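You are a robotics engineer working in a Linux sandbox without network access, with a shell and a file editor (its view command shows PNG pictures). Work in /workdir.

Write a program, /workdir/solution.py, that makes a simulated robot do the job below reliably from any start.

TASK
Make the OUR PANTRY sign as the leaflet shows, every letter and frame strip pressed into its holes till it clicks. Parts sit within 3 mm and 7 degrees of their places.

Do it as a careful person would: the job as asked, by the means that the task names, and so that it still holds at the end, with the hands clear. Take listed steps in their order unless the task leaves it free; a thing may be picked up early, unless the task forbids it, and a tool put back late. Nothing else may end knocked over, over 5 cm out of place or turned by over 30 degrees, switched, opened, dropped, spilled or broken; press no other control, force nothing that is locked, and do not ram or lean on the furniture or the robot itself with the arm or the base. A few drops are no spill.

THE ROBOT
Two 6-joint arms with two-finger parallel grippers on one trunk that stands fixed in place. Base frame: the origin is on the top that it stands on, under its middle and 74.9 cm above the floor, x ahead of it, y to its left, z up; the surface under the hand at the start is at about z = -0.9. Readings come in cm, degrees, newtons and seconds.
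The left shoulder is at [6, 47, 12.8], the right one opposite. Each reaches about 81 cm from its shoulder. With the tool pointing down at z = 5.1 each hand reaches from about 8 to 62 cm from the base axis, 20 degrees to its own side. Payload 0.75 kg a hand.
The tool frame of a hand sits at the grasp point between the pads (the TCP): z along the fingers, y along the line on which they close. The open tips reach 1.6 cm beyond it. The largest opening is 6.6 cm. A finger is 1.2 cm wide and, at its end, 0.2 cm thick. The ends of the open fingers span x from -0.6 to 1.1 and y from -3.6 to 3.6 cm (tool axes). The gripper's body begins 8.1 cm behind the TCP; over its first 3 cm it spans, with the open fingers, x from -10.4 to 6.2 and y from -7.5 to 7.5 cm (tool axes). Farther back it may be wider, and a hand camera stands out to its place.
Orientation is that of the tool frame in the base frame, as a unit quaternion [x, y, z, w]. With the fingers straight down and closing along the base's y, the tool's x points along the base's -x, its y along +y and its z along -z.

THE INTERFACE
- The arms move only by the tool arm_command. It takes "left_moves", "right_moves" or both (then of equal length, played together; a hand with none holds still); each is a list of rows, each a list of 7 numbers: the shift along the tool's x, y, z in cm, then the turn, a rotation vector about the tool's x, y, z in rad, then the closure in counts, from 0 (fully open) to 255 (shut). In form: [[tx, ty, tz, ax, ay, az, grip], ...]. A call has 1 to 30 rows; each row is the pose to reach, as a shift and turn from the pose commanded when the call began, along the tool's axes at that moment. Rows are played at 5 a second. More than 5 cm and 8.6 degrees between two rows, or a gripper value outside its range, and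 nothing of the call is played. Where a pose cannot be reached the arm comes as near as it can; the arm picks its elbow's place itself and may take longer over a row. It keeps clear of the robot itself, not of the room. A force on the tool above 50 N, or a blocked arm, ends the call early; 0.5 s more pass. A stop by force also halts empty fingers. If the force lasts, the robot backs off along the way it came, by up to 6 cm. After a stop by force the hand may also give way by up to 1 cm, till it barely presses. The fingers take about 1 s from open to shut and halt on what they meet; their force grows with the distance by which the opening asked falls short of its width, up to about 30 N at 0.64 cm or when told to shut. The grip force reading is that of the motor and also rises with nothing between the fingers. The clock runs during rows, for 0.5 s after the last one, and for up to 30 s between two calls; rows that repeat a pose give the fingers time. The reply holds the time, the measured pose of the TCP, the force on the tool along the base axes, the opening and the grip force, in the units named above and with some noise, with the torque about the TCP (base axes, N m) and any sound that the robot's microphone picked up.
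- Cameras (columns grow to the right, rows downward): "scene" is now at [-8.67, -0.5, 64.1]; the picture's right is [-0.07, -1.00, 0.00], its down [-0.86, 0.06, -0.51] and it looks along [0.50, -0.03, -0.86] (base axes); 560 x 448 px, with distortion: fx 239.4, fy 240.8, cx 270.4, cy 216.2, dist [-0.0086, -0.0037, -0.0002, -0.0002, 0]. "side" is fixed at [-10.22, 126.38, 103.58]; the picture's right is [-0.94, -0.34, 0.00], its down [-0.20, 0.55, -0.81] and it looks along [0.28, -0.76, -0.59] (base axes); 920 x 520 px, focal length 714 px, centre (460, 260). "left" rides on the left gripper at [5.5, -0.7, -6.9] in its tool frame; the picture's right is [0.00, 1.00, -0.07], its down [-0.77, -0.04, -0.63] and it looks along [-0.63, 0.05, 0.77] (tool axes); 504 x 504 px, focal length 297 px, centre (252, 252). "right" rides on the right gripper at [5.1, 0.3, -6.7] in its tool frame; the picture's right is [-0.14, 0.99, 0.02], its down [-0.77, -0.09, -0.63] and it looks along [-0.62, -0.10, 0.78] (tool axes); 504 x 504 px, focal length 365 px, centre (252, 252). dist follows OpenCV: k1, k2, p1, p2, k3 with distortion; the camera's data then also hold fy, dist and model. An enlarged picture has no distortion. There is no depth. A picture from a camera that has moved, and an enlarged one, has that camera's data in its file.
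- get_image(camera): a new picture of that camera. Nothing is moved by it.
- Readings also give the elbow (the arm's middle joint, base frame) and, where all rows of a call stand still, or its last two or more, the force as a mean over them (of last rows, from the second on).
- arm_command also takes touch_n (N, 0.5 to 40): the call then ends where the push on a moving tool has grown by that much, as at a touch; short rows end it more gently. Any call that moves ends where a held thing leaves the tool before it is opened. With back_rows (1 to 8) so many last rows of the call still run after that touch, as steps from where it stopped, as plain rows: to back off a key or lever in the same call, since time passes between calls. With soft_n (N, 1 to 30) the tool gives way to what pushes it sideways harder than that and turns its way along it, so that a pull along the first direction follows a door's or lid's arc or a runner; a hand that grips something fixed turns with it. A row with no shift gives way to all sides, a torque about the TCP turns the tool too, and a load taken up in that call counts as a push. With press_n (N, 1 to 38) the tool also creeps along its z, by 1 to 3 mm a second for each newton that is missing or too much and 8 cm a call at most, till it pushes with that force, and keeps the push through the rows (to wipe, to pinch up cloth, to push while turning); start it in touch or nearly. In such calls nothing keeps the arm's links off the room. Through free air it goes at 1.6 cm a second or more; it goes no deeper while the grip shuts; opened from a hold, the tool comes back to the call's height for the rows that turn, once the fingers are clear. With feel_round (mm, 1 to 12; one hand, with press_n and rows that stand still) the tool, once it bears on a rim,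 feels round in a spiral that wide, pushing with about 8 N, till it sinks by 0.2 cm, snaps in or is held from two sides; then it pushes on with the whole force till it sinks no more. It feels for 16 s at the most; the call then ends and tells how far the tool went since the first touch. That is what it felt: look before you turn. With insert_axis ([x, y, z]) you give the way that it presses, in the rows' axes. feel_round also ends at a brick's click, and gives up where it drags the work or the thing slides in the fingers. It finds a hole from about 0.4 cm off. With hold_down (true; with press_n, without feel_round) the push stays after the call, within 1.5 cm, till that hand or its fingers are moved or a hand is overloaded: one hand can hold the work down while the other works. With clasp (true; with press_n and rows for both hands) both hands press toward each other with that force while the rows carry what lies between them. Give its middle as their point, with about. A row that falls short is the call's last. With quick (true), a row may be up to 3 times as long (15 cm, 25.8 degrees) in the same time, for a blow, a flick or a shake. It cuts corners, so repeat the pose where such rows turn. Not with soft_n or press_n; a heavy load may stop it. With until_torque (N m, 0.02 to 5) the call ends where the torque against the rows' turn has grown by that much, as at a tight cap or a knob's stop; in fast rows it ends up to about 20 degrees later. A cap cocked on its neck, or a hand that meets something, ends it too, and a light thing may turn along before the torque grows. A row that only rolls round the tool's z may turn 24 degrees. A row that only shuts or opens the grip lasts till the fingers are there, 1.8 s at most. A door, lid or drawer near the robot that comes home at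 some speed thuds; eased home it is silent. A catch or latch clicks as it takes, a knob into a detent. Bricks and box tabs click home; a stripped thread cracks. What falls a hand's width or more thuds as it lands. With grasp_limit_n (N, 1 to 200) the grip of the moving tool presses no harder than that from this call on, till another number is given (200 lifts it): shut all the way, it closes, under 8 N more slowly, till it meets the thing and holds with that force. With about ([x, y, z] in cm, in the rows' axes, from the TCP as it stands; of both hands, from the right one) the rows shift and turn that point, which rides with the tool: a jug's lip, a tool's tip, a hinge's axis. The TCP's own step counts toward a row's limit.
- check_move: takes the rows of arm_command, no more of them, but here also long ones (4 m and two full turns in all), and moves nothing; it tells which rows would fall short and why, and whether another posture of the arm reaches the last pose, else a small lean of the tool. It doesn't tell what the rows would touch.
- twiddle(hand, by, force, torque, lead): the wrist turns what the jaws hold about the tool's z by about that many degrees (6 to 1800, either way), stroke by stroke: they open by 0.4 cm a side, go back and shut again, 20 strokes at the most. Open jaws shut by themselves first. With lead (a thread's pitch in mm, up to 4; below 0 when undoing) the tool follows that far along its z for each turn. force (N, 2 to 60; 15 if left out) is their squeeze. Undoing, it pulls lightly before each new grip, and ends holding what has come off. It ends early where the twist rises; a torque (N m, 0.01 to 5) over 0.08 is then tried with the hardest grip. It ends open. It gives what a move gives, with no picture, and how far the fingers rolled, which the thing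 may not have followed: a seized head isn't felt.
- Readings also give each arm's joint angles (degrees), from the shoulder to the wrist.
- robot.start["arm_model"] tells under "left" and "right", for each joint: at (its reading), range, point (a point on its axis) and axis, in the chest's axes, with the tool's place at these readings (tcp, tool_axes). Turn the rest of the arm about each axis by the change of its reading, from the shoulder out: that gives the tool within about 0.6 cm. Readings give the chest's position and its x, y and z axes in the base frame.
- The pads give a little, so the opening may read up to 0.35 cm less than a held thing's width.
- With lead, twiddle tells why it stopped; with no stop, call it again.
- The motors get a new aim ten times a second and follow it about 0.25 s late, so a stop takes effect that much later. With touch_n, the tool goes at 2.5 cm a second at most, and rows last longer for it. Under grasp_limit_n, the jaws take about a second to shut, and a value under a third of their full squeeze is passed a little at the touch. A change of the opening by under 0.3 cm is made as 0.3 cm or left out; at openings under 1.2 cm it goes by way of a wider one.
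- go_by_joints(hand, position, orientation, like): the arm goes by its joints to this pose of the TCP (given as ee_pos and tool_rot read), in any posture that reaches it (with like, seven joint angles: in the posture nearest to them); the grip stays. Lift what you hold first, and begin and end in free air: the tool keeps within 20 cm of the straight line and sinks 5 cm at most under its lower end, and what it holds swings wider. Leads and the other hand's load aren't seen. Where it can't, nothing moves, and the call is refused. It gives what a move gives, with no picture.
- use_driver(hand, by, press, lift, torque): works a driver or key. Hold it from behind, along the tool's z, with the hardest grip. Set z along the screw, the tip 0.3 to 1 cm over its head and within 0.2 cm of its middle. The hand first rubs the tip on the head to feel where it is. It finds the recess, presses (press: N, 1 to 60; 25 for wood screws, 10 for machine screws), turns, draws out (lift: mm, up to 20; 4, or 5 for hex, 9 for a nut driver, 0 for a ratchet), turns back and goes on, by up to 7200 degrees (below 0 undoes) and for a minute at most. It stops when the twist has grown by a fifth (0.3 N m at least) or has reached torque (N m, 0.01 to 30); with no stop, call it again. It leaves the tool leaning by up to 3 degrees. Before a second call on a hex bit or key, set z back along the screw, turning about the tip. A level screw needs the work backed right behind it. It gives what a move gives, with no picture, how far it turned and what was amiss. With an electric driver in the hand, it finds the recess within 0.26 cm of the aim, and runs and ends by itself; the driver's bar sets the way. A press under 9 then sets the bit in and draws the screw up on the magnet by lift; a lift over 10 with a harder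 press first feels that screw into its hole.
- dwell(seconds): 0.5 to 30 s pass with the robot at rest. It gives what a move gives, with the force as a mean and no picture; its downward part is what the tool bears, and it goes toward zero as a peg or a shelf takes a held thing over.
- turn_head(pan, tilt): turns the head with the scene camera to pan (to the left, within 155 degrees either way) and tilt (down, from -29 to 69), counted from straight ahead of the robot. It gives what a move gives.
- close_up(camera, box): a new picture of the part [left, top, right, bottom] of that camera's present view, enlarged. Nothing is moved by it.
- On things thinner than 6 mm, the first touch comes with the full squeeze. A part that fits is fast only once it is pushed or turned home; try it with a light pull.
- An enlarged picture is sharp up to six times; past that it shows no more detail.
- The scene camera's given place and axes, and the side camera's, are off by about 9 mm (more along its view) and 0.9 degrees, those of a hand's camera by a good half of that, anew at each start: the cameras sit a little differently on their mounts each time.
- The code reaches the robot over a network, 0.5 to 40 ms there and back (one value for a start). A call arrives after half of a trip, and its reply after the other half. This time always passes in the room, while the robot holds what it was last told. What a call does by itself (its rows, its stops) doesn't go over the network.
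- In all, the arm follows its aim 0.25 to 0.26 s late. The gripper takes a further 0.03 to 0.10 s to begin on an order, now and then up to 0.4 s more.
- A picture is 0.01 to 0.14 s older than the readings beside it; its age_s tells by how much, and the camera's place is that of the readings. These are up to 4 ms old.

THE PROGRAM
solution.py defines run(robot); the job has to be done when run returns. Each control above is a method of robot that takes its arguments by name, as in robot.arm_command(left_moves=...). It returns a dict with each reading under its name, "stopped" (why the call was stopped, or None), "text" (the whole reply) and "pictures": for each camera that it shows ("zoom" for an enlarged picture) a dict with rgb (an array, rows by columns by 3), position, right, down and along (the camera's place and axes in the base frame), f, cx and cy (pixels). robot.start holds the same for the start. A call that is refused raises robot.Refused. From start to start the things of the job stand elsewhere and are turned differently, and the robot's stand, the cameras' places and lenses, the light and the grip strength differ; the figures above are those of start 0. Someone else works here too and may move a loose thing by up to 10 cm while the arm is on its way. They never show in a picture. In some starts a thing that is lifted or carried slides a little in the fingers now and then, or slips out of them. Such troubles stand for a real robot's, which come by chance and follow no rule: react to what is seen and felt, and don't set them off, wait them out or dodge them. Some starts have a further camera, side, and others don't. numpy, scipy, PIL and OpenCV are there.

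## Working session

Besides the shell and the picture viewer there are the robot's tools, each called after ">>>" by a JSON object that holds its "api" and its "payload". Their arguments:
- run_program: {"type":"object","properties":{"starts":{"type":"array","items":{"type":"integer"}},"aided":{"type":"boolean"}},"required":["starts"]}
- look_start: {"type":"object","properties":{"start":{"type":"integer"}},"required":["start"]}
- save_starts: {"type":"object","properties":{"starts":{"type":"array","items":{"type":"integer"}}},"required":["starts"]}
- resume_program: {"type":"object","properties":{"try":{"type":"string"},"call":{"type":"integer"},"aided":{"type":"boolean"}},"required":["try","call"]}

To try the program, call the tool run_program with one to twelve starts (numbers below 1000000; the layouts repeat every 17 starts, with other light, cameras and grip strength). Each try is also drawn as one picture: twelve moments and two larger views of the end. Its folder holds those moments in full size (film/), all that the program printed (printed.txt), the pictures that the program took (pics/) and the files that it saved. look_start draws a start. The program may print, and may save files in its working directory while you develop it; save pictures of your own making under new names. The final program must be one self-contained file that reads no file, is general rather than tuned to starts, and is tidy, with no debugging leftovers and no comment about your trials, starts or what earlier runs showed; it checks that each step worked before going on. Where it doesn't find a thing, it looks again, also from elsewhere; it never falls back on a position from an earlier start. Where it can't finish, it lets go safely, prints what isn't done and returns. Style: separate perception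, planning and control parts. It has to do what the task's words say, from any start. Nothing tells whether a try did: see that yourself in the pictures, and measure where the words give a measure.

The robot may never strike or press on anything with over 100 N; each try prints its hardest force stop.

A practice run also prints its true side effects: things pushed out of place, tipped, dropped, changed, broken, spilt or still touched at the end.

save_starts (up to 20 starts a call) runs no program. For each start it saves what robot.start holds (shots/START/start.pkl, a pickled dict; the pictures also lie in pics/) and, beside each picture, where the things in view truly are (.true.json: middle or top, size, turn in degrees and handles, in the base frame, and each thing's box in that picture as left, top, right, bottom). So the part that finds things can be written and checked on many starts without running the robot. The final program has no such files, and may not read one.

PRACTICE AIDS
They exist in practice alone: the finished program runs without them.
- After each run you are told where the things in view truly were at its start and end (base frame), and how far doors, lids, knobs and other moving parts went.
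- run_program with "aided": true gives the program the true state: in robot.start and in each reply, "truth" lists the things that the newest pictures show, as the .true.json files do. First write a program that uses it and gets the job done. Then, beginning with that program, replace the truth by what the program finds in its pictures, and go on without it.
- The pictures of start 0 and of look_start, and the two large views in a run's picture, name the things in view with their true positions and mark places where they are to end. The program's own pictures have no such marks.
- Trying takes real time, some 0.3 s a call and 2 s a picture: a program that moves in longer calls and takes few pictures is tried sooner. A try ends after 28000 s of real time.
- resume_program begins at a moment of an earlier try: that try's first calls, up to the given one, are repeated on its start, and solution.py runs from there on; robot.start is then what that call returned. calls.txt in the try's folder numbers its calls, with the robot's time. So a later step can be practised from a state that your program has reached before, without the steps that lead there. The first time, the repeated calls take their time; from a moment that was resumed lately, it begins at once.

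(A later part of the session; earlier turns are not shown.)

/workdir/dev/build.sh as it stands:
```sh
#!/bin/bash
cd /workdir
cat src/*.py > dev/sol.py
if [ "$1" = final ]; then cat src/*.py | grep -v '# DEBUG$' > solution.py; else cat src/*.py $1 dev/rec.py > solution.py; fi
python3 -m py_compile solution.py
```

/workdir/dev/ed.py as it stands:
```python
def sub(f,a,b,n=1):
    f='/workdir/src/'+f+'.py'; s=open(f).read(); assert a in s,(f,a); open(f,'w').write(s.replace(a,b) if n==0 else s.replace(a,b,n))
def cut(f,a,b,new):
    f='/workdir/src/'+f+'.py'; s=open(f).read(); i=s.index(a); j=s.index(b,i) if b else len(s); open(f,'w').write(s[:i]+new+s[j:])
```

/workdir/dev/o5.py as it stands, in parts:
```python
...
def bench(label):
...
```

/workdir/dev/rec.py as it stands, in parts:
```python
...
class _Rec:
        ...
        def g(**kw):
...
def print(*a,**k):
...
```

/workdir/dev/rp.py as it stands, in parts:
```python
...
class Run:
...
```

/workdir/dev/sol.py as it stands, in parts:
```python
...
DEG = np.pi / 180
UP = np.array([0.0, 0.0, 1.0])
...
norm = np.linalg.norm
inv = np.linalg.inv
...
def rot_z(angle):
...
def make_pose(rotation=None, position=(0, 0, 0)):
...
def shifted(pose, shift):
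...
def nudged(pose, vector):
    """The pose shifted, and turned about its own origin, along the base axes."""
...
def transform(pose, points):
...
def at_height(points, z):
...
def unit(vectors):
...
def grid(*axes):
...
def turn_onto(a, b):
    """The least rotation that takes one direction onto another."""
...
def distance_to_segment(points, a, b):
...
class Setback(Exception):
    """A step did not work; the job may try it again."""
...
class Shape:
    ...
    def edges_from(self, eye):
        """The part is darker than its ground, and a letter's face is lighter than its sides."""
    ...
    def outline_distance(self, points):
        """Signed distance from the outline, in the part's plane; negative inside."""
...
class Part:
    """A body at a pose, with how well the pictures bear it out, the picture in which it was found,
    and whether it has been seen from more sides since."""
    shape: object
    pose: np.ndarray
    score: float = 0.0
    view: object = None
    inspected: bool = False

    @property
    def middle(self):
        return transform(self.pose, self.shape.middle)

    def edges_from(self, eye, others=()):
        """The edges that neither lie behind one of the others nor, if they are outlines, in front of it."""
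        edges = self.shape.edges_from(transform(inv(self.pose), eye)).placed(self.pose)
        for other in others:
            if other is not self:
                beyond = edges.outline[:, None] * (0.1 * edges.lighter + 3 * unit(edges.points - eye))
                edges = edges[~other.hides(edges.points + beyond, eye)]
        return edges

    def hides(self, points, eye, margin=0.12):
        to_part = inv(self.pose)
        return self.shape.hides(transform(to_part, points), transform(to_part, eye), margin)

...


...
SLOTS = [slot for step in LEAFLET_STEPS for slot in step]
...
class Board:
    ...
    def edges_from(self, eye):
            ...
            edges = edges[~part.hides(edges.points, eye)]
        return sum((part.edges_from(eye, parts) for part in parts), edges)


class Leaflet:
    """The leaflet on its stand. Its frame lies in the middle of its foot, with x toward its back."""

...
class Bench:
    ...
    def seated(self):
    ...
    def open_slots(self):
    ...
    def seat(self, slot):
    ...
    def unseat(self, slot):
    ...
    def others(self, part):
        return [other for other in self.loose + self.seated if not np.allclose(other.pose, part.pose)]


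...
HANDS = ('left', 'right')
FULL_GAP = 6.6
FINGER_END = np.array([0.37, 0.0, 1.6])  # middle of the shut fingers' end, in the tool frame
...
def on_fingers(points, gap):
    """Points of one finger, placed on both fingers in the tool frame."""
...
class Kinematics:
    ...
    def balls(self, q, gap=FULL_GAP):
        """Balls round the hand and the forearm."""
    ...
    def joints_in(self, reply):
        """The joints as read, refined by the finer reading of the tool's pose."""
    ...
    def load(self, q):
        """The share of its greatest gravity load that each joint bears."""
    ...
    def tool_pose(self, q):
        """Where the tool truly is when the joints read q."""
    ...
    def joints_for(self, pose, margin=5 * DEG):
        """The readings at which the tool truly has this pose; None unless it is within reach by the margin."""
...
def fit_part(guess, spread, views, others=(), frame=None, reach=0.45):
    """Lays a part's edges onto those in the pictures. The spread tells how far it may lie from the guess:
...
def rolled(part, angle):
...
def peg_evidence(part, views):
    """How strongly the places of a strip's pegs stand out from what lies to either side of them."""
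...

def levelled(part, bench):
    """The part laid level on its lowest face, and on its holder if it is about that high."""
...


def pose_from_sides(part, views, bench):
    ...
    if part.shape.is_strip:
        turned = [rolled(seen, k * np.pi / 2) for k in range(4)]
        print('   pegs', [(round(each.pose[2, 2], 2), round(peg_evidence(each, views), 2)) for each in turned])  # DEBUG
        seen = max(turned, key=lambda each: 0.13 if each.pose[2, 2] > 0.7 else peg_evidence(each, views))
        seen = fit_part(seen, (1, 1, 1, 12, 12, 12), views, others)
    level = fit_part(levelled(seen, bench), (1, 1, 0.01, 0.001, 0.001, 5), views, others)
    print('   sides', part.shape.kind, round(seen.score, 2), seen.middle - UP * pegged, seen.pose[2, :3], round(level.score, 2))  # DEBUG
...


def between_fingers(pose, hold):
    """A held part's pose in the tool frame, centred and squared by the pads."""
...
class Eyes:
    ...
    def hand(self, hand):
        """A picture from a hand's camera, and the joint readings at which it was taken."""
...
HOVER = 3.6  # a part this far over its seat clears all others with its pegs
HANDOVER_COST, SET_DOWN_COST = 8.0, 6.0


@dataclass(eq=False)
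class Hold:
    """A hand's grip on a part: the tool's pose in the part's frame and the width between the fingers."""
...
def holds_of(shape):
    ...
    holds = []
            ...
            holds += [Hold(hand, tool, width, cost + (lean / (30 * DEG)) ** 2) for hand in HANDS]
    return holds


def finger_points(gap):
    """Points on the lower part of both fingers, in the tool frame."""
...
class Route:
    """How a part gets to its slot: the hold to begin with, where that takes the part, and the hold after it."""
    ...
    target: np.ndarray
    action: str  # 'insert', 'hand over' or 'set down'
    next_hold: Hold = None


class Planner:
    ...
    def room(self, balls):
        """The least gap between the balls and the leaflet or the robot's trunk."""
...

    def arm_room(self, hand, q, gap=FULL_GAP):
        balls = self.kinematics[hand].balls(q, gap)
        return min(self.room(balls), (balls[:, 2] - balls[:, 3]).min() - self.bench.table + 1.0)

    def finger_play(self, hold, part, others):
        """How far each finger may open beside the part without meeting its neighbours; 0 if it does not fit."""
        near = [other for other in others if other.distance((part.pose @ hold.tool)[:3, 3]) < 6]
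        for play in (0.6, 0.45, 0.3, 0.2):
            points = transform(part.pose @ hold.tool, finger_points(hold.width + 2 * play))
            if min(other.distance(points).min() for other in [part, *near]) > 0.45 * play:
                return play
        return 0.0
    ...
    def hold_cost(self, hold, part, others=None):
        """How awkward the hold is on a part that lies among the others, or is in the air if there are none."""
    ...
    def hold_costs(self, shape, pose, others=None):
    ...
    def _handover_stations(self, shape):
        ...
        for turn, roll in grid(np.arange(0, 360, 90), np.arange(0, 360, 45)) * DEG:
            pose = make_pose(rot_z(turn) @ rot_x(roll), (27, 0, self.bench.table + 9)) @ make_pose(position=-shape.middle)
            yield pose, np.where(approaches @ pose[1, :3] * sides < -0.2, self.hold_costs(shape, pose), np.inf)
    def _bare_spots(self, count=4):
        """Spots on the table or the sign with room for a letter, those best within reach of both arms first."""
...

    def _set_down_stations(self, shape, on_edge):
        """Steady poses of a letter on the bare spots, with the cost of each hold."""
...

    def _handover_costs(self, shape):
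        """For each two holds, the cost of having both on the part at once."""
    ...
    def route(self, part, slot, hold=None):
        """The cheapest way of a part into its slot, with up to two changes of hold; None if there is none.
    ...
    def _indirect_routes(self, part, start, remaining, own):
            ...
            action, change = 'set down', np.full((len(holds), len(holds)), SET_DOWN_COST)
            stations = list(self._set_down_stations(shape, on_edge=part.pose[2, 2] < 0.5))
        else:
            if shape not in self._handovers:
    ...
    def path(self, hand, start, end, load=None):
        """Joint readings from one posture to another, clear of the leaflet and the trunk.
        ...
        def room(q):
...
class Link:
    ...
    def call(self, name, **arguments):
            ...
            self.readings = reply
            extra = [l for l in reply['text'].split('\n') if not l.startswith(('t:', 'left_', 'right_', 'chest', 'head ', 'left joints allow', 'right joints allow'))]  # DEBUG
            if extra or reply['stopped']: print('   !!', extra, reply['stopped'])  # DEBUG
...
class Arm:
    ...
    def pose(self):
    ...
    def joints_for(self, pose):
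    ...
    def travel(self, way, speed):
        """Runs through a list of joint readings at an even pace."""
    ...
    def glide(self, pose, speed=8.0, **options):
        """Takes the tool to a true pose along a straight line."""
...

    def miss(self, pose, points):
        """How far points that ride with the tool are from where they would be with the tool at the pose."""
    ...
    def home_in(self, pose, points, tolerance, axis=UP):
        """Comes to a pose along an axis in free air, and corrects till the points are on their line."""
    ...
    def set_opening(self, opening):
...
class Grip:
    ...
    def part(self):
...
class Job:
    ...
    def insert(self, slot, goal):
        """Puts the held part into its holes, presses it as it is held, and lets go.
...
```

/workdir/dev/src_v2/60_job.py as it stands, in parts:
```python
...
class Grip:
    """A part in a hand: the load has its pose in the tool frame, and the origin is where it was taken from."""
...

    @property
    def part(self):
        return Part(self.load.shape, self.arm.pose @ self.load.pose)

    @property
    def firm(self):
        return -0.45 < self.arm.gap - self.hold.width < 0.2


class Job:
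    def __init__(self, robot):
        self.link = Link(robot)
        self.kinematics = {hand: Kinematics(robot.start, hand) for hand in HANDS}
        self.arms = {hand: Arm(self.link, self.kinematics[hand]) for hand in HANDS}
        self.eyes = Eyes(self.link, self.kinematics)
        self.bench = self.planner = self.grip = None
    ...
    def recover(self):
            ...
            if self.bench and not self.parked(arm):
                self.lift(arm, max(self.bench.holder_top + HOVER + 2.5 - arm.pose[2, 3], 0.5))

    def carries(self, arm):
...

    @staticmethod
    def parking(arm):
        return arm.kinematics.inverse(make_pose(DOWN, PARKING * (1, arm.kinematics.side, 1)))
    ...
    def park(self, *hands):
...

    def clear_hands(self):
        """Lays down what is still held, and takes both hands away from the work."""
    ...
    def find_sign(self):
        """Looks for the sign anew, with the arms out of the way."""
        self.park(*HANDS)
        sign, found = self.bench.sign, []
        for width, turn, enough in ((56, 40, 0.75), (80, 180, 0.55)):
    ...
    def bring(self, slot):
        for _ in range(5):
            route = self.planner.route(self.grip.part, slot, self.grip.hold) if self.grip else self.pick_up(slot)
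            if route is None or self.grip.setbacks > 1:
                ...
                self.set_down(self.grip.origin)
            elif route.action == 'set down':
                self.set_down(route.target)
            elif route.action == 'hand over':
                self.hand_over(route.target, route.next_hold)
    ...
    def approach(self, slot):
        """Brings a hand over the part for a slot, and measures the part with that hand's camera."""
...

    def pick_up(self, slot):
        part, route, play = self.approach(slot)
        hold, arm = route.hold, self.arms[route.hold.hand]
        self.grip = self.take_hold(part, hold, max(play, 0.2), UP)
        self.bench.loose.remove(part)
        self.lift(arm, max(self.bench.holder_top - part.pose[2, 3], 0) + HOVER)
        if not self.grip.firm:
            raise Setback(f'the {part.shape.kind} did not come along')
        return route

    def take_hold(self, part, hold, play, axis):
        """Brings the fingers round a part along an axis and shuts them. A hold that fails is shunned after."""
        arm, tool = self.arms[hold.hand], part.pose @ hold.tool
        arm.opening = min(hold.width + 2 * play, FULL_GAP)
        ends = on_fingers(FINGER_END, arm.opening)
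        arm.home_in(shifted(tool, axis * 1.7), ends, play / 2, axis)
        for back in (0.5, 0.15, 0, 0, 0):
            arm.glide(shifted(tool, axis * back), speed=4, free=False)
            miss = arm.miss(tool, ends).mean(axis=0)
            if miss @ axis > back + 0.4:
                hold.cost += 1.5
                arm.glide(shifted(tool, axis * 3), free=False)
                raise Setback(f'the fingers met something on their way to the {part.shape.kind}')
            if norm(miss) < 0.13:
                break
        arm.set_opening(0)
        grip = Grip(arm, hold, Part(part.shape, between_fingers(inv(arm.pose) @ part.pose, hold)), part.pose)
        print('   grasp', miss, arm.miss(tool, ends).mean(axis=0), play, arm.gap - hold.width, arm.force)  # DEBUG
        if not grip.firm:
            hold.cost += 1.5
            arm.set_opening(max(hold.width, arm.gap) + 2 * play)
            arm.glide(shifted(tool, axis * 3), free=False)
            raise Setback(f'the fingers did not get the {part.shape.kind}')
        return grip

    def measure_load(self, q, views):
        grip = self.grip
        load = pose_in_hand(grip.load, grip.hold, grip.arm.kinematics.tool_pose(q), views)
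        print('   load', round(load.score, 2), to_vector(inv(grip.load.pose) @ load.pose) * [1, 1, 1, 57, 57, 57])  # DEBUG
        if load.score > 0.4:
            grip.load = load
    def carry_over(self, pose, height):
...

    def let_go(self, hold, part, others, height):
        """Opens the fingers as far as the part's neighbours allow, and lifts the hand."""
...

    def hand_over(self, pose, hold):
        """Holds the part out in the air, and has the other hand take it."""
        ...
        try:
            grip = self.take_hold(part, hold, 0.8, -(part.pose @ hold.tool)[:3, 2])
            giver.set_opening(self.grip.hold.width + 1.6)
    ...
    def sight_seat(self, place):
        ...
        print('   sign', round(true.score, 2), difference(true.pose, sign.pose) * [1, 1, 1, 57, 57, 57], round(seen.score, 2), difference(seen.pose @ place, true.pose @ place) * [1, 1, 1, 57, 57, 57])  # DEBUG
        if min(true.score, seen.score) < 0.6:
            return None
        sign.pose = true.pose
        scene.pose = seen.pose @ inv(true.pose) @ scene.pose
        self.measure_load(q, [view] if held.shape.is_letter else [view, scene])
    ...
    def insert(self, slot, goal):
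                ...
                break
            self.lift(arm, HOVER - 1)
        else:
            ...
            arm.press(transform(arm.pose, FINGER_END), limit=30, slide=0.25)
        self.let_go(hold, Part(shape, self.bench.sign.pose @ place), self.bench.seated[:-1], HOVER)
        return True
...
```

```bash
cd /workdir && python3 - <<'E'
import sys; sys.path.insert(0,'dev')
from ed import *
# roll of strips
sub('31_parts','''        turned = [rolled(seen, k * np.pi / 2) for k in range(4)]
        print('   pegs', [(round(each.pose[2, 2], 2), round(peg_evidence(each, views), 2)) for each in turned])  # DEBUG
        seen = max(turned, key=lambda each: 0.13 if each.pose[2, 2] > 0.7 else peg_evidence(each, views))
        seen = fit_part(seen, (1, 1, 1, 12, 12, 12), views, others)
''','''        seen = right_way_up(seen, views, others)
''')
sub('31_parts','''def levelled(part, bench):''','''def right_way_up(strip, views, others):
    """The strip rolled so that it fits best, pegs and all; it also keeps the likelier quarter turn from there."""
    fits = [fit_part(rolled(strip, k * np.pi / 2), (1, 1, 1, 12, 12, 12), views, others) for k in range(4)]
    merits = [0.5 * fit.score + (0.25 if fit.pose[2, 2] > 0.7 else peg_evidence(fit, views)) for fit in fits]
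    print('   pegs', np.round([(each.pose[2, 2], each.score, peg_evidence(each, views)) for each in fits], 2).tolist())  # DEBUG
    best = np.argmax(merits)
    return replace(fits[best], other_roll=np.copysign(np.pi / 2, merits[best - 3] - merits[best - 1]))


def levelled(part, bench):''')
sub('11_kit','''    and whether it has been seen from more sides since."""''','''    whether it has been seen from more sides since, and how else a strip may be rolled."""''')
sub('11_kit','''    inspected: bool = False
''','''    inspected: bool = False
    other_roll: float = 0.0
''')
sub('11_kit','''        return sum((part.edges_from(eye, parts) for part in parts), edges)
''','''        return sum((part.edges_from(eye, parts) for part in parts), edges)

    def distance(self, points):
        return np.maximum((abs(points[..., :2]) - self.half_size).max(axis=-1), points[..., 2])
''')
sub('40_planning','''        for play in (0.6, 0.45, 0.3, 0.2):
            points = transform(part.pose @ hold.tool, finger_points(hold.width + 2 * play))
            if min(other.distance(points).min() for other in [part, *near]) > 0.45 * play:
''','''        ground = transform(part.pose, part.shape.corners)[:, 2].min()
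        for play in (0.6, 0.45, 0.3, 0.2):
            points = transform(part.pose @ hold.tool, finger_points(hold.width + 2 * play))
            gaps = [other.distance(points).min() for other in [part, self.bench.sign, *near]]
            if min(*gaps, points[:, 2].min() - ground) > 0.45 * play:
''')
E
dev/build.sh; cat > dev/t9.py <<'E'
from rp import *
import time
R=Run('16_17'); b=R.bench; P=Planner(b,R.kin)
for s in SLOTS[:4]: b.seat(s)
for kind in sys.argv[1]:
    sh=b.shapes[kind]; slot=[s for s in SLOTS if s[0]==kind][-1]
    was=slot in b.sign.shape.seated
    if was: b.unseat(slot)
    for rest,m in sh.rests:
        out=[]; t=time.time()
        for yaw in range(0,360,60):
            p=Part(sh,make_pose(rot_z(yaw*DEG),(38,20,b.table))@rest); b.loose=[p]
            r=P.route(p,slot); out.append('-' if r is None else f'{r.action[0]}{r.cost:.0f}')
        print(kind,rest[2,:3].round(2),round(m/DEG),' '.join(out),round((time.time()-t)/6,1),flush=True)
    if was: b.seat(slot)
E
(python3 dev/t9.py OURP > /tmp/a1 2>&1 &  python3 dev/t9.py ANTY > /tmp/a2 2>&1; wait); cat /tmp/a1 /tmp/a2
```

```text
O [-0.28 -0.19  0.94] 19 i3 i3 i3 i3 i3 i3 0.1
O [0.28 0.19 0.94] 20 i3 i3 i3 i3 i3 i3 0.1
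O [-0.99 -0.11  0.  ] 7 i3 i3 - i3 i3 - 0.7
O [ 0.99  0.14 -0.  ] 7 i3 i3 - i3 i3 - 0.8
O [-0.47 -0.88  0.  ] 6 - - - - - - 2.1
O [-0.12 -0.99  0.  ] 7 s10 - s10 s10 - s10 2.1
O [ 0.12  0.99 -0.  ] 8 s10 - s10 s10 - s10 2.1
O [0.48 0.88 0.  ] 6 - - - - - - 2.1
O [-0.44  0.9   0.  ] 7 - - - - - - 2.0
O [ 0.43 -0.9   0.  ] 8 - - - - - - 2.1
O [-0.  0. -1.] 71 - - - - - - 2.1
U [-0.27  0.21  0.94] 16 s10 s10 s10 s10 s10 s10 3.1
U [ 0.19 -0.15  0.97] 18 s10 s10 s10 s10 s10 s10 3.1
U [-1.  0.  0.] 19 - - - - - - 3.5
U [1. 0. 0.] 19 - - - - - - 3.4
U [-0. -1.  0.] 16 s12 - s12 s12 - s12 3.5
U [ 0.1   0.99 -0.  ] 7 s13 - s13 s13 - s13 3.4
U [-0.  0. -1.] 71 s41 - s41 s41 - s41 3.5
U [-0.48  0.88  0.  ] 7 - - - - - - 3.4
R [0.9  0.   0.44] 4 i2 i2 i2 i2 i2 i2 0.0
R [0.21 0.17 0.96] 16 i1 i0 i0 i0 i0 i0 0.1
R [-0.25 -0.21  0.95] 18 i1 i1 i1 i0 i0 i1 0.1
R [1. 0. 0.] 21 i4 i4 i4 i4 i4 i4 0.0
R [ 0. -1.  0.] 19 i3 - i3 i3 - i3 1.0
R [0.01 1.   0.  ] 17 s9 - s9 s9 - s9 2.7
R [-0.  0. -1.] 69 s31 s34 s31 s31 s34 s31 2.9
R [-1.   -0.08  0.  ] 13 s10 s10 - s10 s10 s39 2.8
R [-0.71 -0.71 -0.  ] 7 - - - - - - 2.7
P [ 0.22 -0.17  0.96] 31 i2 i2 i2 i2 i2 i2 0.0
P [-0.37  0.28  0.88] 13 s9 s9 s9 s9 s9 s9 1.1
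P [ 1. -0.  0.] 24 i4 i4 i4 i4 i4 i4 0.0
P [ 0. -1.  0.] 20 s11 - s11 s11 - s11 2.4
P [-0.96 -0.28  0.  ] 6 s12 s12 - s12 s12 - 2.3
P [-0.78 -0.63 -0.  ] 6 - - - - - - 2.4
P [-0.  0. -1.] 66 s34 s34 s34 s34 s34 s34 2.4
P [-0.66  0.75  0.  ] 22 - - - - - - 2.3
A [-0.    0.89  0.46] 4 s11 s11 s11 s11 s11 s11 2.6
A [ 0.57 -0.27  0.77] 6 i1 i1 i1 i0 i0 i1 0.0
A [-0.21  0.1   0.97] 34 i1 i1 i1 i0 i1 i1 0.1
A [-0.  1.  0.] 18 - - - - - - 2.6
A [ 0.95 -0.3   0.  ] 28 - - - - - - 2.6
A [-0.95 -0.3   0.  ] 28 s10 s10 s10 s10 s10 s39 2.6
A [-0. -1.  0.] 13 i3 i3 i3 i3 s31 i3 0.5
A [-0.  0. -1.] 62 s31 s39 s31 s31 s31 s31 2.6
N [0.9  0.   0.43] 6 i1 i1 i2 i1 i1 i1 0.1
N [0.2  0.17 0.96] 16 i1 i1 i1 i1 i1 i1 0.1
N [-0.91  0.    0.42] 5 i1 i1 i1 i1 i1 i2 0.1
N [-0.2  -0.17  0.96] 15 i1 i1 i1 i1 i1 i1 0.1
N [-0.  1.  0.] 18 s10 - s10 s10 - s10 4.1
N [-1.  0.  0.] 20 i3 i3 i3 i3 i3 i5 0.1
N [1. 0. 0.] 20 i3 i3 i5 i3 i3 i3 0.1
N [-0.  0. -1.] 70 s31 s32 s31 s31 s32 s31 4.2
N [-0. -1.  0.] 17 s10 - s10 s10 - s10 4.2
T [ 0.   -0.89  0.45] 4 i1 i3 i1 i1 i1 i1 0.0
T [0.6  0.28 0.75] 6 i1 i1 i1 i0 i1 i1 0.0
T [-0.21 -0.1   0.97] 38 i1 i0 i0 i0 i0 i0 0.1
T [-0.94  0.35 -0.  ] 24 - - - - - - 1.6
T [ 0. -1.  0.] 22 i3 - i3 i3 - i3 0.6
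T [-0.  0. -1.] 66 s32 - s32 s32 - s32 1.6
T [0.01 1.   0.  ] 11 - - - - - - 1.6
T [0.94 0.35 0.  ] 24 - - - - - - 1.6
Y [-0.   -0.89  0.46] 7 i1 i1 i1 i0 i1 i1 0.0
Y [-0.8   0.27  0.53] 5 i2 i1 i1 i1 i1 i1 0.0
Y [-0.22 -0.09  0.97] 35 i1 i0 i0 i0 i0 i0 0.1
Y [-0. -1.  0.] 21 i3 - i3 i3 - i3 0.5
Y [-0.95  0.31 -0.  ] 27 s33 i5 i5 s33 i4 i4 0.5
Y [0.03 1.   0.  ] 10 - - - - - - 1.5
Y [-0.  0. -1.] 63 s31 s34 s31 s31 s34 s31 1.6
Y [0.95 0.31 0.  ] 27 - - - - - - 1.6
```

```bash
cd /workdir && cat > dev/p16.py <<'E'
from rp import *
import glob
for d in sorted(glob.glob('runs/016_*')):
    n='16_'+d.split('start')[1]; R=Run(n); things={}; out=[]
    for i,l in enumerate(R.L):
        r=l[2]
        if 'truth' in r and len(r['truth'])>8 or i==0: things=[t for t in r['truth'] if 'leaflet' not in t['name']]
        if 'left_ee_pos' not in r: continue
        for h in HANDS:
            B=R.kin[h].balls(R.kin[h].joints_in(r),r[h+'_finger_gap'])[:16]
            best=((B[:,2]-B[:,3]).min()-R.bench.table,'table',(B[:,2]-B[:,3]).argmin())
            for t in things:
                if 'centre' not in t: continue
                p=(B[:,:3]-t['centre'])@rot_z(t['yaw']*DEG); g=norm(np.maximum(abs(p)-np.array(t['size'])/2,0),axis=1)-B[:,3]
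                if g.min()<best[0]: best=(g.min(),t['name'],g.argmin())
            if best[0]<.7: out.append((round(best[0],1),i,h[0],best[1][:8],int(best[2]),r[h+'_force']))
    print(n,len(out),sorted(out)[:1],[ (o[1],float(o[0])) for o in out[::4]])
E
python3 dev/p16.py | sed 's/np.float64//g' | cut -c1-400
```

```text
Traceback (most recent call last):
  File "/workdir/dev/p16.py", line 14, in <module>
    p=(B[:,:3]-t['centre'])@rot_z(t['yaw']*DEG); g=norm(np.maximum(abs(p)-np.array(t['size'])/2,0),axis=1)-B[:,3]
                                  ~^^^^^^^
KeyError: 'yaw'
```

```bash
cd /workdir && sed -i "s/if 'centre' not in t: continue/if 'centre' not in t or 'yaw' not in t: continue/" dev/p16.py && python3 dev/p16.py | sed 's/np.float64//g' | cut -c1-400
```

```text
16_17 7 [((-0.1), 124, 'l', 'sign boa', 11, [3.3, -9.3, -0.8])] [(118, 0.6), (122, 0.1)]
16_18 52 [((-2.2), 326, 'l', 't-shaped', 10, [-1.3, 1.2, 3.0])] [(245, 0.7), (254, -0.2), (258, -0.5), (262, -0.7), (270, -0.2), (274, -0.6), (278, -0.6), (285, -0.3), (289, -0.6), (293, -0.6), (303, -0.3), (324, -1.8), (328, -2.2)]
16_19 52 [((-0.6), 317, 'l', 't-shaped', 10, [-2.9, 6.2, 0.4])] [(70, 0.7), (74, 0.6), (266, 0.1), (270, -0.0), (274, -0.1), (283, 0.5), (287, 0.4), (291, 0.1), (295, 0.1), (299, 0.2), (307, 0.2), (311, 0.1), (315, -0.0)]
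16_21 3 [((0.3), 424, 'r', 'frame bo', 11, [-3.8, -1.8, 1.8])] [(424, 0.3)]
16_22 3 [((0.3), 453, 'r', 'frame bo', 11, [-3.5, -2.6, 1.5])] [(453, 0.3)]
16_23 0 [] []
16_24 9 [((0.2), 104, 'r', 'sign boa', 11, [-4.3, -2.5, 21.1])] [(70, 0.7), (105, 0.4), (109, 0.3)]
16_26 0 [] []
16_27 0 [] []
16_28 11 [((-0.4), 295, 'l', 'o-shaped', 11, [-0.4, 1.3, 6.7])] [(274, 0.5), (310, 0.3), (342, 0.1)]
16_29 23 [((-1.2), 227, 'l', 't-shaped', 11, [-1.2, 0.3, 1.6])] [(99, 0.7), (103, 0.6), (228, -1.2), (236, -0.1), (240, -0.8), (244, -0.8)]
16_33 11 [((0.2), 239, 'l', 'sign boa', 11, [-1.8, 2.0, 11.2])] [(220, 0.5), (236, 0.6), (240, 0.2)]
```

```bash
cd /workdir && python3 - <<'E'
import sys; sys.path.insert(0,'dev')
from ed import *
cut('40_planning','    def arm_room(','    def finger_play','''    def arm_room(self, hand, q, gap=FULL_GAP):
        """The room round an arm. Heights are known best, so a gap under the hand's body counts double."""
        bench, balls = self.bench, self.kinematics[hand].balls(q, gap)
        body = balls[balls[:, 3] > 1.7]
        gaps = body[:, 2] - bench.table
        if (gaps - body[:, 3]).min() < 5:
            things = [bench.sign, *bench.loose, *bench.seated]
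            gaps = np.min([gaps, *(thing.distance(body[:, :3]) for thing in things)], axis=0)
        return min(self.room(balls), 2 * (gaps - body[:, 3]).min() - 0.8)

''')
sub('40_planning','''    return holds


def finger_points''','''    return holds + face_holds_of(shape) * shape.is_letter


def face_holds_of(shape):
    """Holds on face and back, from all round and clear of the pegs, for a letter that stands on its edge."""
    places = at_height(grid(*[np.arange(-2.4, 2.5, 0.15)] * 2), shape.height / 2)
    places, holds = places[shape.outline_distance(places) < -0.3], []
    for turn, way in grid(np.arange(0, 360, 30) * DEG, (1, -1)):
        above, aside, _ = rot_z(turn).T
        depths = (shape.corners @ above).max() - places @ above
        clear = np.all([distance_to_segment(places, peg, peg - 5 * above) > 0.9 + 0.3 * depths for peg in shape.pegs], 0)
        costs = np.where(clear, abs(depths - 1.2) + 0.5 * abs(places @ aside), np.inf)
        tool = make_pose(np.column_stack([-way * aside, way * UP, -above]), places[costs.argmin()])
        holds += [Hold(hand, tool @ make_pose(position=-FINGER_END), shape.height, costs.min()) for hand in HANDS]
    return holds


def finger_points''')
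sub('40_planning','holds + face_holds_of(shape) * shape.is_letter','holds + (face_holds_of(shape) if shape.is_letter else [])')
sub('40_planning',"'insert', 'hand over' or 'set down'","'insert', 'hand over', 'set down' or 'tip over'")
cut('40_planning','    def _set_down_stations','    def _handover_costs','''    def _set_down_stations(self, shape):
        """Steady poses of a letter, face up on the bare spots, with the cost of each hold."""
        others = self.bench.loose + self.bench.seated
        for spot, (rest, margin), turn in itertools.product(self._bare_spots(), shape.rests, range(0, 360, 45)):
            if margin > 12 * DEG and rest[2, 2] > 0.92:
                pose = make_pose(rot_z(turn * DEG), spot) @ rest
                yield pose, self.hold_costs(shape, pose, others) + 10 * (1 - rest[2, 2])

    def _tipping_routes(self, part, start):
        """Routes that turn a fallen letter as far toward face up as a hand can, and let it down on a bare spot."""
        spots, others = self._bare_spots(2), self.bench.others(part)
        for hold, cost in zip(self.holds[part.shape], start):
            back = -hold.tool[:3, 2]
            if np.isinf(cost) or back[2] > 0.5:
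                continue
            upward = back * np.cos(TIPPING_LEAN) + unit(UP - back * back[2]) * np.sin(TIPPING_LEAN)
            for spot, turn in itertools.product(spots, range(0, 360, 30)):
                pose = make_pose(rot_z(turn * DEG) @ turn_onto(upward, UP), spot - UP * min(part.shape.corners @ upward))
                total = cost + self.hold_cost(hold, Part(part.shape, pose), others) + SET_DOWN_COST * (3 - 2 * upward[2])
                yield Route(total, hold, pose, 'tip over')

''')
sub('40_planning','''            stations = list(self._set_down_stations(shape, on_edge=part.pose[2, 2] < 0.5))
''','''            stations = list(self._set_down_stations(shape))
            yield from self._tipping_routes(part, start)
''')
sub('40_planning','''HANDOVER_COST, SET_DOWN_COST = 8.0, 6.0
''','''HANDOVER_COST, SET_DOWN_COST = 8.0, 6.0
TIPPING_LEAN = 49 * DEG
''')
E
dev/build.sh; (python3 dev/t9.py OURP > /tmp/a1 2>&1 &  python3 dev/t9.py ANTY > /tmp/a2 2>&1; wait); cat /tmp/a1 /tmp/a2 | awk '!/0\.[4-9][0-9]*\]/'; cat dev/t8.py
```

```text
O [-0.99 -0.11  0.  ] 7 t10 t10 t10 t9 t9 t9 2.6
O [ 0.99  0.14 -0.  ] 7 t9 t9 t10 t10 t10 t10 2.5
O [-0.47 -0.88  0.  ] 6 t10 t10 t9 t9 t10 t10 2.5
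O [-0.12 -0.99  0.  ] 7 t10 t10 t9 t9 t10 t10 2.5
O [ 0.12  0.99 -0.  ] 8 t9 t10 t10 t10 t10 t9 2.5
O [0.48 0.88 0.  ] 6 t9 t10 t10 t10 t10 t9 2.5
O [-0.44  0.9   0.  ] 7 t10 t10 t10 t10 t10 t10 2.5
O [ 0.43 -0.9   0.  ] 8 t10 t10 t10 t10 t10 t10 2.5
O [-0.  0. -1.] 71 t23 t23 t23 t23 t23 t23 2.8
U [-1.  0.  0.] 19 t9 t9 t9 t9 t9 t9 3.6
U [1. 0. 0.] 19 t9 t9 t9 t9 t9 t9 3.4
U [-0. -1.  0.] 16 t10 t10 t10 t10 t10 t10 3.5
U [ 0.1   0.99 -0.  ] 7 t9 t9 t9 t9 t9 t9 3.6
U [-0.  0. -1.] 71 t22 t23 t22 t22 t23 t22 4.3
U [-0.48  0.88  0.  ] 7 t9 t9 t9 t9 t9 t9 3.5
R [1. 0. 0.] 21 t9 t9 t9 t9 t9 t9 2.5
R [ 0. -1.  0.] 19 i3 t9 i3 i9 t9 i3 1.3
R [0.01 1.   0.  ] 17 t9 t9 s9 s9 t9 t9 2.5
R [-0.  0. -1.] 69 t22 t22 t22 t22 t22 t22 2.9
R [-1.   -0.08  0.  ] 13 t9 t9 t9 t9 t9 t9 2.6
R [-0.71 -0.71 -0.  ] 7 t9 t9 t9 t9 t9 t9 2.6
P [ 1. -0.  0.] 24 t9 t9 t9 t9 t9 t9 1.5
P [ 0. -1.  0.] 20 t9 t9 t9 t9 t9 t9 1.4
P [-0.96 -0.28  0.  ] 6 t9 t9 t9 t9 t9 t9 1.5
P [-0.78 -0.63 -0.  ] 6 t9 t9 t9 t9 t9 t9 1.4
P [-0.  0. -1.] 66 t22 t22 t22 t22 t22 t22 1.7
P [-0.66  0.75  0.  ] 22 t9 t9 t9 t9 t9 t9 1.3
A [-0.  1.  0.] 18 t9 t9 t9 t9 t9 t9 2.2
A [ 0.95 -0.3   0.  ] 28 t9 t9 t9 t9 t9 t9 2.2
A [-0.95 -0.3   0.  ] 28 t9 t9 t9 t9 t9 t9 2.2
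A [-0. -1.  0.] 13 i3 i3 i3 i3 t9 i3 0.4
A [-0.  0. -1.] 62 t22 t21 t22 t22 t22 t22 2.6
N [-0.  1.  0.] 18 t9 t9 t9 t9 t9 t9 4.1
N [-1.  0.  0.] 20 i5 i5 i5 i5 i5 t9 0.8
N [1. 0. 0.] 20 i5 i5 t9 i5 i5 i5 0.8
N [-0.  0. -1.] 70 t22 t22 t22 t22 t22 t22 4.7
N [-0. -1.  0.] 17 t9 t9 t9 t9 t9 t9 4.1
T [-0.94  0.35 -0.  ] 24 t9 t12 t10 t9 t11 t9 1.4
T [ 0. -1.  0.] 22 i3 t12 i3 i5 t12 i3 0.5
T [-0.  0. -1.] 66 t23 t23 t23 t22 t23 t22 1.8
T [0.01 1.   0.  ] 11 t9 t9 t9 t9 t9 t9 1.4
T [0.94 0.35 0.  ] 24 t9 t9 t9 t9 t9 t9 1.5
Y [-0. -1.  0.] 21 i3 t10 i3 i3 t10 i3 0.5
Y [-0.95  0.31 -0.  ] 27 t10 i7 i7 t10 i7 t10 1.0
Y [0.03 1.   0.  ] 10 t9 t9 t9 t9 t9 t9 1.4
Y [-0.  0. -1.] 63 t22 t21 t22 t22 t23 t22 1.7
Y [0.95 0.31 0.  ] 27 t9 t9 t9 t9 t9 t9 1.4
import sys,json,time; sys.path.insert(0,'dev')
from t4 import *
LF={0:(66,-1,-93),4:(58,0,-90),10:(61,2,-90),12:(62,2,-90),15:(62,2,-90)}
def bench_of(s):
    st=pickle.load(open(f'shots/{s}/start.pkl','rb')); T={}
    for f in glob.glob(f'shots/{s}/pics/*.true.json'):
        d=json.load(open(f)); d=d if isinstance(d,list) else d['things']
        for t in d:
            if 'centre' in t: T[t['name'],tuple(t['centre'])]=t
    T=list(T.values()); sg=[t for t in T if t['name']=='sign board'][0]; sc=sg['size'][0]/33.6
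    b=Bench(make_pose(rot_z(sg['yaw']*DEG),at_height(sg['centre'],sg['foot_top_z'][1])),sc)
    lf=[(*t['centre'][:2],t['yaw']) for t in T if 'leaflet' in t['name']] or [LF[s]]; x,y,yaw=lf[0]
    b.leaflet=Part(Leaflet(),make_pose(rot_z((yaw+90)*DEG),(x,y,b.table))@make_pose(position=(-9.65,0,0)))
    for t in T:
        if 'shaped' in t['name']: sh=b.shapes[t['name'][0].upper()]; R=rot_z(t['yaw']*DEG)
        elif 'strip' in t['name']: sh=b.shapes[t['name'].replace('frame ','')]; R=rot_z((t['yaw']+90*('short' in t['name']))*DEG)@rot_x(90*DEG*(t['tilt']>80))
        else: continue
        b.loose.append(Part(sh,make_pose(R,t['centre'])@make_pose(position=-UP*(sh.height-sh.peg_length)/2)))
    return b,Planner(b,{h:Kinematics(st,h) for h in HANDS})
def lean(h): return round(np.arccos(abs(h.tool[1:3,2]).max().clip(0,1) if 0 else abs(h.tool[2,2]).clip(0,1))/DEG)
if __name__=='__main__':
  for s in map(int,sys.argv[1:]):
    t=time.time(); b,P=bench_of(s); out=[]
    for slot in SLOTS:
        R=[(P.route(p,slot),p) for p in b.loose if p.shape.kind==slot[0]]; R=[x for x in R if x[0]]
        if not R: out.append(slot[0][0]+':NONE')
        else:
            r,p=min(R,key=lambda x:x[0].cost); b.loose.remove(p); k=P.kinematics[r.hold.hand]
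            q0,q1=[k.joints_for(shifted(x@r.hold.tool,UP*HOVER)) for x in (p.pose,r.target)]
            try: P.path(r.hold.hand,q0,q1,Part(p.shape,inv(r.hold.tool))); e=''
            except Setback: e='!PATH'
            room=P.arm_room(r.hold.hand,k.joints_for(r.target@r.hold.tool),r.hold.width+1)
            out.append(f"{slot[0][0]}:{r.hold.hand[0]}{lean(r.hold)}{'' if r.action=='insert' else r.action[0].upper()}/{r.cost:.0f}{e}"+(f'(room {room:.1f})' if room<1.5 else ''))
        b.seat(slot)
    print(s,' '.join(out),round(time.time()-t))
```

```bash
cd /workdir && python3 - <<'E'
import sys; sys.path.insert(0,'dev')
from ed import *
J='60_job'
sub(J,'''        return -0.45 < self.arm.gap - self.hold.width < 0.2
''','''        return -0.45 < self.arm.gap - self.hold.width < 0.2

    @property
    def crosswise(self):
        """Whether the opening, less the pads' give, shows that a strip is held by its other two faces."""
        shape = self.load.shape
        other = shape.height + 2 * shape.half_size[1] - self.hold.width
        return shape.is_strip and abs(self.arm.gap + 0.1 - other) < abs(self.arm.gap + 0.1 - self.hold.width)
''')
sub(J,'''        """Looks for the sign anew, with the arms out of the way."""
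        self.park(*HANDS)
''','''        """Looks for the sign anew, with the empty hands out of the way."""
        self.park(*(hand for hand, arm in self.arms.items() if not self.carries(arm)))
''')
sub(J,'''        for _ in range(5):
            route = self.planner.route''','''        for _ in range(6):
            route = self.planner.route''')
sub(J,'''            elif route.action == 'set down':
                self.set_down(route.target)
''','''            elif route.action in ('set down', 'tip over'):
                self.set_down(route.target)
                self.surveyed &= route.action == 'set down'
''')
cut(J,'    def pick_up(','    def measure_load','''    def pick_up(self, slot):
        for _ in range(3):
            part, route, play = self.approach(slot)
            self.grip = self.take_hold(part, route.hold, max(play, 0.2))
            if not self.grip.crosswise:
                break
            self.let_go(route.hold, part, HOVER)
            part.pose, part.other_roll = rolled(part, part.other_roll).pose, -part.other_roll
        else:
            raise Setback(f'it is not clear how the {slot[0]} lies')
        self.bench.loose.remove(part)
        self.lift(self.grip.arm, self.bench.rise_to_clear(part))
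        if not self.grip.firm:
            raise Setback(f'the {slot[0]} did not come along')
        return route

    def take_hold(self, part, hold, play):
        """Slides the fingers round a part and shuts them. A hold that fails is shunned after."""
        arm, tool = self.arms[hold.hand], part.pose @ hold.tool
        arm.opening, axis = min(hold.width + 2 * play, FULL_GAP), -tool[:3, 2]
        ends = on_fingers(FINGER_END, arm.opening)
        arm.home_in(shifted(tool, axis * 1.7 / max(axis[2], 0.7)), ends, play / 2, axis)
        for back in (0.5, 0.15, 0, 0, 0):
            arm.glide(shifted(tool, axis * back), speed=4, free=False)
            miss = arm.miss(tool, ends).mean(axis=0)
            if miss @ axis > back + 0.4:
                hold.cost += 1.5
                arm.glide(shifted(tool, axis * 3), free=False)
                raise Setback(f'the fingers met something on their way to the {part.shape.kind}')
            if norm(miss) < 0.13:
                break
        arm.set_opening(0)
        grip = Grip(arm, hold, Part(part.shape, between_fingers(inv(arm.pose) @ part.pose, hold)), part.pose)
        print('   grasp', miss, arm.miss(tool, ends).mean(axis=0), play, arm.gap - hold.width, arm.force)  # DEBUG
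        if not grip.firm:
            hold.cost += 1.5
            arm.set_opening(max(hold.width, arm.gap) + 2 * play)
            arm.glide(shifted(tool, axis * 3), free=False)
            raise Setback(f'the fingers did not get the {part.shape.kind}')
        return grip

''')
cut(J,'    def let_go(','    def hand_over','''    def let_go(self, hold, part, height):
        """Opens the fingers as far as the part's neighbours allow, draws them back and lifts the hand."""
        arm, self.grip = self.arms[hold.hand], None
        arm.set_opening(hold.width + 2 * max(self.planner.finger_play(hold, part, self.bench.others(part)), 0.25))
        back = -2 * arm.pose[:3, 2]
        arm.shift(back)
        arm.shift(UP * (height - back[2]))

    def set_down(self, pose):
        arm = self.grip.arm
        height = self.bench.rise_to_clear(Part(self.grip.load.shape, pose))
        self.carry_over(pose, height)
        view, q = self.eyes.hand(arm.hand)
        self.measure_load(q, [view])
        tool = pose @ inv(self.grip.load.pose)
        arm.home_in(shifted(tool, UP), [FINGER_END], 0.12)
        for above in (0.6, 0.25, 0):
            arm.glide(shifted(tool, UP * above), speed=3, free=False)
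            if arm.miss(tool, FINGER_END)[2] > above + 0.3:
                break
        self.bench.loose.append(self.grip.part)
        self.let_go(self.grip.hold, self.bench.loose[-1], height)

''')
sub(J,"self.let_go(hold, Part(shape, self.bench.sign.pose @ place), self.bench.seated[:-1], HOVER)","self.let_go(hold, Part(shape, self.bench.sign.pose @ place), HOVER)")
sub(J,"self.take_hold(part, hold, 0.8, -(part.pose @ hold.tool)[:3, 2])","self.take_hold(part, hold, 0.8)")
sub(J,'''        if min(true.score, seen.score) < 0.6:
            return None
        sign.pose = true.pose
''','''        if true.score < 0.6:
            return None
        sign.pose, seen = true.pose, seen if seen.score > 0.5 else true
''')
cut(J,'''    @staticmethod
    def lift(arm''','    def clear_hands','')
s=open('src/60_job.py').read()
import re
s=s.replace("self.lift(arm, max(self.bench.holder_top + HOVER + 2.5 - arm.pose[2, 3], 0.5))","arm.shift(UP * max(self.bench.holder_top + HOVER + 2.5 - arm.pose[2, 3], 0.5))")
s=s.replace("self.lift(self.grip.arm, self.bench.rise_to_clear(part))","self.grip.arm.shift(UP * self.planner.rise_to_clear(part))")
s=s.replace("self.lift(arm, HOVER - 1)","arm.shift(UP * (HOVER - 1))")
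s=s.replace("self.bench.rise_to_clear(","self.planner.rise_to_clear(")
s=s.replace("def let_go(self, hold, part, height):","def let_go(self, hold, part):").replace("arm.shift(UP * (height - back[2]))","arm.shift(UP * (self.planner.rise_to_clear(part) - back[2]))")
s=s.replace("@ place), HOVER)\n        return True","@ place))\n        return True").replace("self.let_go(route.hold, part, HOVER)","self.let_go(route.hold, part)").replace("self.bench.loose[-1], height)","self.bench.loose[-1])")
s=s.replace('''        height = self.planner.rise_to_clear(Part(self.grip.load.shape, pose))
        self.carry_over(pose, height)
''','''        self.carry_over(pose, self.planner.rise_to_clear(Part(self.grip.load.shape, pose)))
''')
assert 'self.lift' not in s
open('src/60_job.py','w').write(s)
sub('50_control','''    def miss(self''','''    def shift(self, step):
        self.glide(shifted(self.kinematics.tool_pose(self.aim), step), speed=5, free=False)

    def miss(self''')
sub('40_planning','''    def finger_play(''','''    def rise_to_clear(self, part):
        """How far a part has to be lifted before it is carried."""
        return max(self.bench.holder_top - part.shape.peg_length - part.foot, 0) + HOVER

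    def finger_play(''')
sub('40_planning','''        ground = transform(part.pose, part.shape.corners)[:, 2].min()
''','')
sub('40_planning','points[:, 2].min() - ground','points[:, 2].min() - part.foot')
sub('40_planning','self.bench.table + 9)','self.bench.table + 7.5)')
sub('11_kit','''    def edges_from(self, eye, others=()):''','''    @property
    def foot(self):
        return transform(self.pose, self.shape.corners)[:, 2].min()

    def edges_from(self, eye, others=()):''')
sub('11_kit',"if not np.allclose(other.pose, part.pose)]","if norm(other.middle - part.middle) > 0.3]")
sub('50_control',"'right joints allow'))]","'right joints allow', 'stops so far'))]")
E
dev/build.sh; (python3 dev/t8.py 0 1 2 3 4 5 6 7 8 > /tmp/a1 2>&1 &  python3 dev/t8.py 9 10 11 12 13 14 15 16 > /tmp/a2 2>&1; wait); cat /tmp/a1 /tmp/a2; grep -m2 'stops so far' runs/016_start23/log.txt
```

```text
0 U:l15/2 R:l15/2 O:l30/3 A:l15/1 N:l0/1 P:l30/2 R:l0/0 T:l0/1 Y:l0/0 l:r0/0 l:r30/2 s:r30/3 s:r0/1 3
1 U:l0/0 R:l0/1 O:l0/1 A:l15/1 N:l15/1 P:l0/0 R:l30/1 T:l15/1 Y:l0S/7 l:r30/1 l:r0/0 s:r0/1 s:r15/5(room 1.5) 4
2 U:l45/7(room 1.0) R:l30/2 O:l15/1 A:l0/0 N:l15/1 P:l15/0 R:l30/2 T:l30/1 Y:l0S/7 l:r15/2 l:r0/1 s:r30/2 s:r0/0 4
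3 U:l15/1 R:l0/1 O:l15/1 A:l0/0 N:l0/1 P:l15/1 R:l0/0 T:l0/0 Y:l0/0 l:r0/0 l:r30/7 s:r15/2 s:r0/1 3
4 U:l15/1 R:l15/2 O:l0/0 A:l0/0 N:l0/1 P:l0/0 R:l30/2 T:l15/0 Y:l15S/7 l:r0/1 l:r0/1 s:r45H/17 s:r0/0 9
5 U:l0/1 R:l0/1 O:l15/1 A:l30/2 N:l15/1 P:l30/3 R:l0/1 T:l0/1 Y:l0/1 l:r0/2 l:r15/2 s:r0/0 s:r45H/16 8
6 U:l30/2 R:l30/2 O:l15/1 A:l0/0 N:l0/1 P:l15/0 R:l30/2 T:l15/0 Y:l30/3 l:r15/3 l:r0/1 s:r45/8 s:r0/0 7
7 U:l45/6(room 1.0) R:l0S/8 O:l0S/8 A:l30/1 N:l30/3 P:l0S/7 R:l30/1 T:l30/2 Y:l15/1 l:r0/0 l:r0/0 s:r0/1 s:r0/1 13
8 U:l0/0 R:l0/1 O:l0/0 A:l0/0 N:l0/1 P:l15/0 R:l15/0 T:l0/0 Y:l15/1 l:r15/1 l:r0/1 s:r90H/12 s:r0/0 8
9 U:l15/1 R:l0/1 O:l15/1 A:l0/0 N:l0/1 P:l15/1 R:l0/0 T:l0/0 Y:l0/0 l:r0/0 l:r15/1 s:r15/1 s:r90H/13 8
10 U:l30/4 R:l0S/8 O:l15S/8 A:l30/1 N:l30/2 P:l0S/7 R:l15/1 T:l15/1 Y:l15/1 l:r0/0 l:r0/0 s:r0/1 s:r90H/12 17
11 U:l15/1 R:l15/1 O:l0/0 A:l15/1 N:l15/1 P:l15/1 R:l30/2 T:l30/1 Y:l0S/7 l:r0/1 l:r0/1 s:r0/0 s:r90H/25 9
12 U:l30/3 R:l0S/8 O:l0S/8 A:l30/1 N:l30/2 P:l0S/7 R:l15/1 T:l15/1 Y:l0/0 l:r0/0 l:r0/0 s:r15/6(room 0.4) s:r0/1 12
13 U:l0/1 R:l0/1 O:l0/0 A:l0/0 N:l0/1 P:l15/0 R:l0/0 T:l0/0 Y:l15/0 l:r15/2 l:r0/1 s:r90H/12 s:r0/0 8
14 U:l15/2 R:l0/1 O:l0/0 A:l15/1 N:l15/0 P:l30/2 R:l0/1 T:l0/1 Y:l0/1 l:r15/2 l:r0/1 s:r0/0 s:r45H/16 8
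15 U:l0/0 R:l0/1 O:l0/1 A:l0/0 N:l0/1 P:l0/0 R:l0/0 T:l0/0 Y:l15/1 l:r30H/21 l:r0/0 s:r15/1 s:r90H/18 11
16 U:l15/1 R:l30/2 O:l15/1 A:l30/1 N:l30/1 P:l15/1 R:l0S/7 T:l0S/7 Y:l0S/7 l:r15/0 l:r0/0 s:r0/1 s:r15/7(room 0.6) 12
[531]    !! ['stops so far: 1, the hardest at 50 N', 'stopped in row 3 (right hand): the force on the tool passed its limit at 50 N (the readings are from after the stop); the commanded pose is now the measured one'] stopped in row 3 (right hand): the force on the tool passed its limit at 50 N (the readings are from after the stop); the commanded pose is now the measured one
[532]    !! ['stops so far: 1, the hardest at 50 N'] None
```

```bash
cd /workdir && cat dev/rec.py | head -60; cat > dev/e10.py <<'E'

# experiment: open the fingers once during each part's carry
_move = Job.move
_done = set()
def _dropping_move(self, arm, q):
    slot = self.bench.open_slots[0] if self.bench and self.bench.open_slots else None
    if not self.carries(arm) or slot in _done:
        return _move(self, arm, q)
    _done.add(slot)
    rng = np.random.default_rng(int(self.link.readings['t'] * 10))
    way = self.planner.path(arm.hand, arm.aim, q, self.grip.load)
    k = int(rng.choice([2, 6, 10, 13, 16, 18, 20]))
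    tilt = rng.random() < 0.4 and self.grip.load.shape.is_letter
    print('DROP', slot[0], k, tilt)
    if tilt:
        arm.travel(way[:k + 1], 14)
        ends = make_pose(position=FINGER_END)
        for _ in range(30):
            axis = rot_z(rng.uniform(0, 6.28))[:, 0]
            pose = nudged(arm.pose @ ends, np.r_[0, 0, 2.0, axis * rng.uniform(45, 75) * DEG]) @ inv(ends)
            j = arm.kinematics.joints_for(pose)
            if j is not None and self.planner.arm_room(arm.hand, j) > 3 and abs(j - arm.aim).max() < 1.6:
                arm.glide(shifted(arm.pose, UP * 2.0)); arm.glide(pose, speed=12)
                break
        arm.set_opening(self.grip.hold.width + 2)
    else:
        call = self.link.call
        def opening_call(name, **a):
            rows = a[arm.hand + '_moves']
            first = max(int(len(rows) * k / 20) - 2, 0)
            for row in rows[first:]:
                row[6] = float(np.clip(255 * (1 - (self.grip.hold.width + 1) / FULL_GAP), 0, 255))
            return call(name, **a)
        self.link.call = opening_call
        try:
            arm.travel(way[:k + 3], 14)
        finally:
            self.link.call = call
    self.link.call('dwell', seconds=1)
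    raise Setback('dropped on purpose')
Job.move = _dropping_move
E
dev/build.sh dev/e10.py
```

```text
# ---- development recorder ----
import pickle as _pk, builtins as _bi, traceback as _tb
class _Rec:
    def __init__(s, robot):
        s._r=robot; s.start=robot.start; s.Refused=robot.Refused; s.n=0; s.log=[('start',{},s._strip(robot.start))]
    def _strip(s,r):
        d={k:v for k,v in r.items() if k!='pictures'}
        d['pictures']={c:{k:v for k,v in p.items() if k!='rgb'} for c,p in r.get('pictures',{}).items()}
        return d
    def __getattr__(s,name):
        f=getattr(s._r,name)
        def g(**kw):
            try: r=f(**kw)
            except s.Refused as e:
                s.n+=1; s.log.append((name,kw,{'refused':str(e),'pictures':{}})); print('REFUSED',name,e); raise
            s.n+=1; s.log.append((name,kw,s._strip(r)))
            return r
        return g
_REC=[None]; _OUT=[None]
def print(*a,**k):
    if _OUT[0] is None: return _bi.print(*a,**k)
    _bi.print('[%d]'%_REC[0].n,*a,file=_OUT[0],flush=True)
_run=run
def run(robot):
    np.set_printoptions(precision=2,suppress=True,linewidth=200)
    _REC[0]=rec=_Rec(robot); _OUT[0]=open('log.txt','w')
    try: _run(rec)
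    except Exception:
        print(_tb.format_exc()); _bi.print(_tb.format_exc()[-600:])
    finally: _pk.dump(rec.log,open('log.pkl','wb'))
def dump(name,x):
    if name=='cal': x=(*x[:3],{h:np.r_[k.offsets,k.give,to_vector(inv(k.stated_mount)@k.mount),to_vector(shifted(k.stand@make_pose(position=k.shoulder),-k.shoulder))[:5]] for h,k in x[3].items()},x[4])
    _pk.dump(x,open(name+'.pkl','wb'))
```

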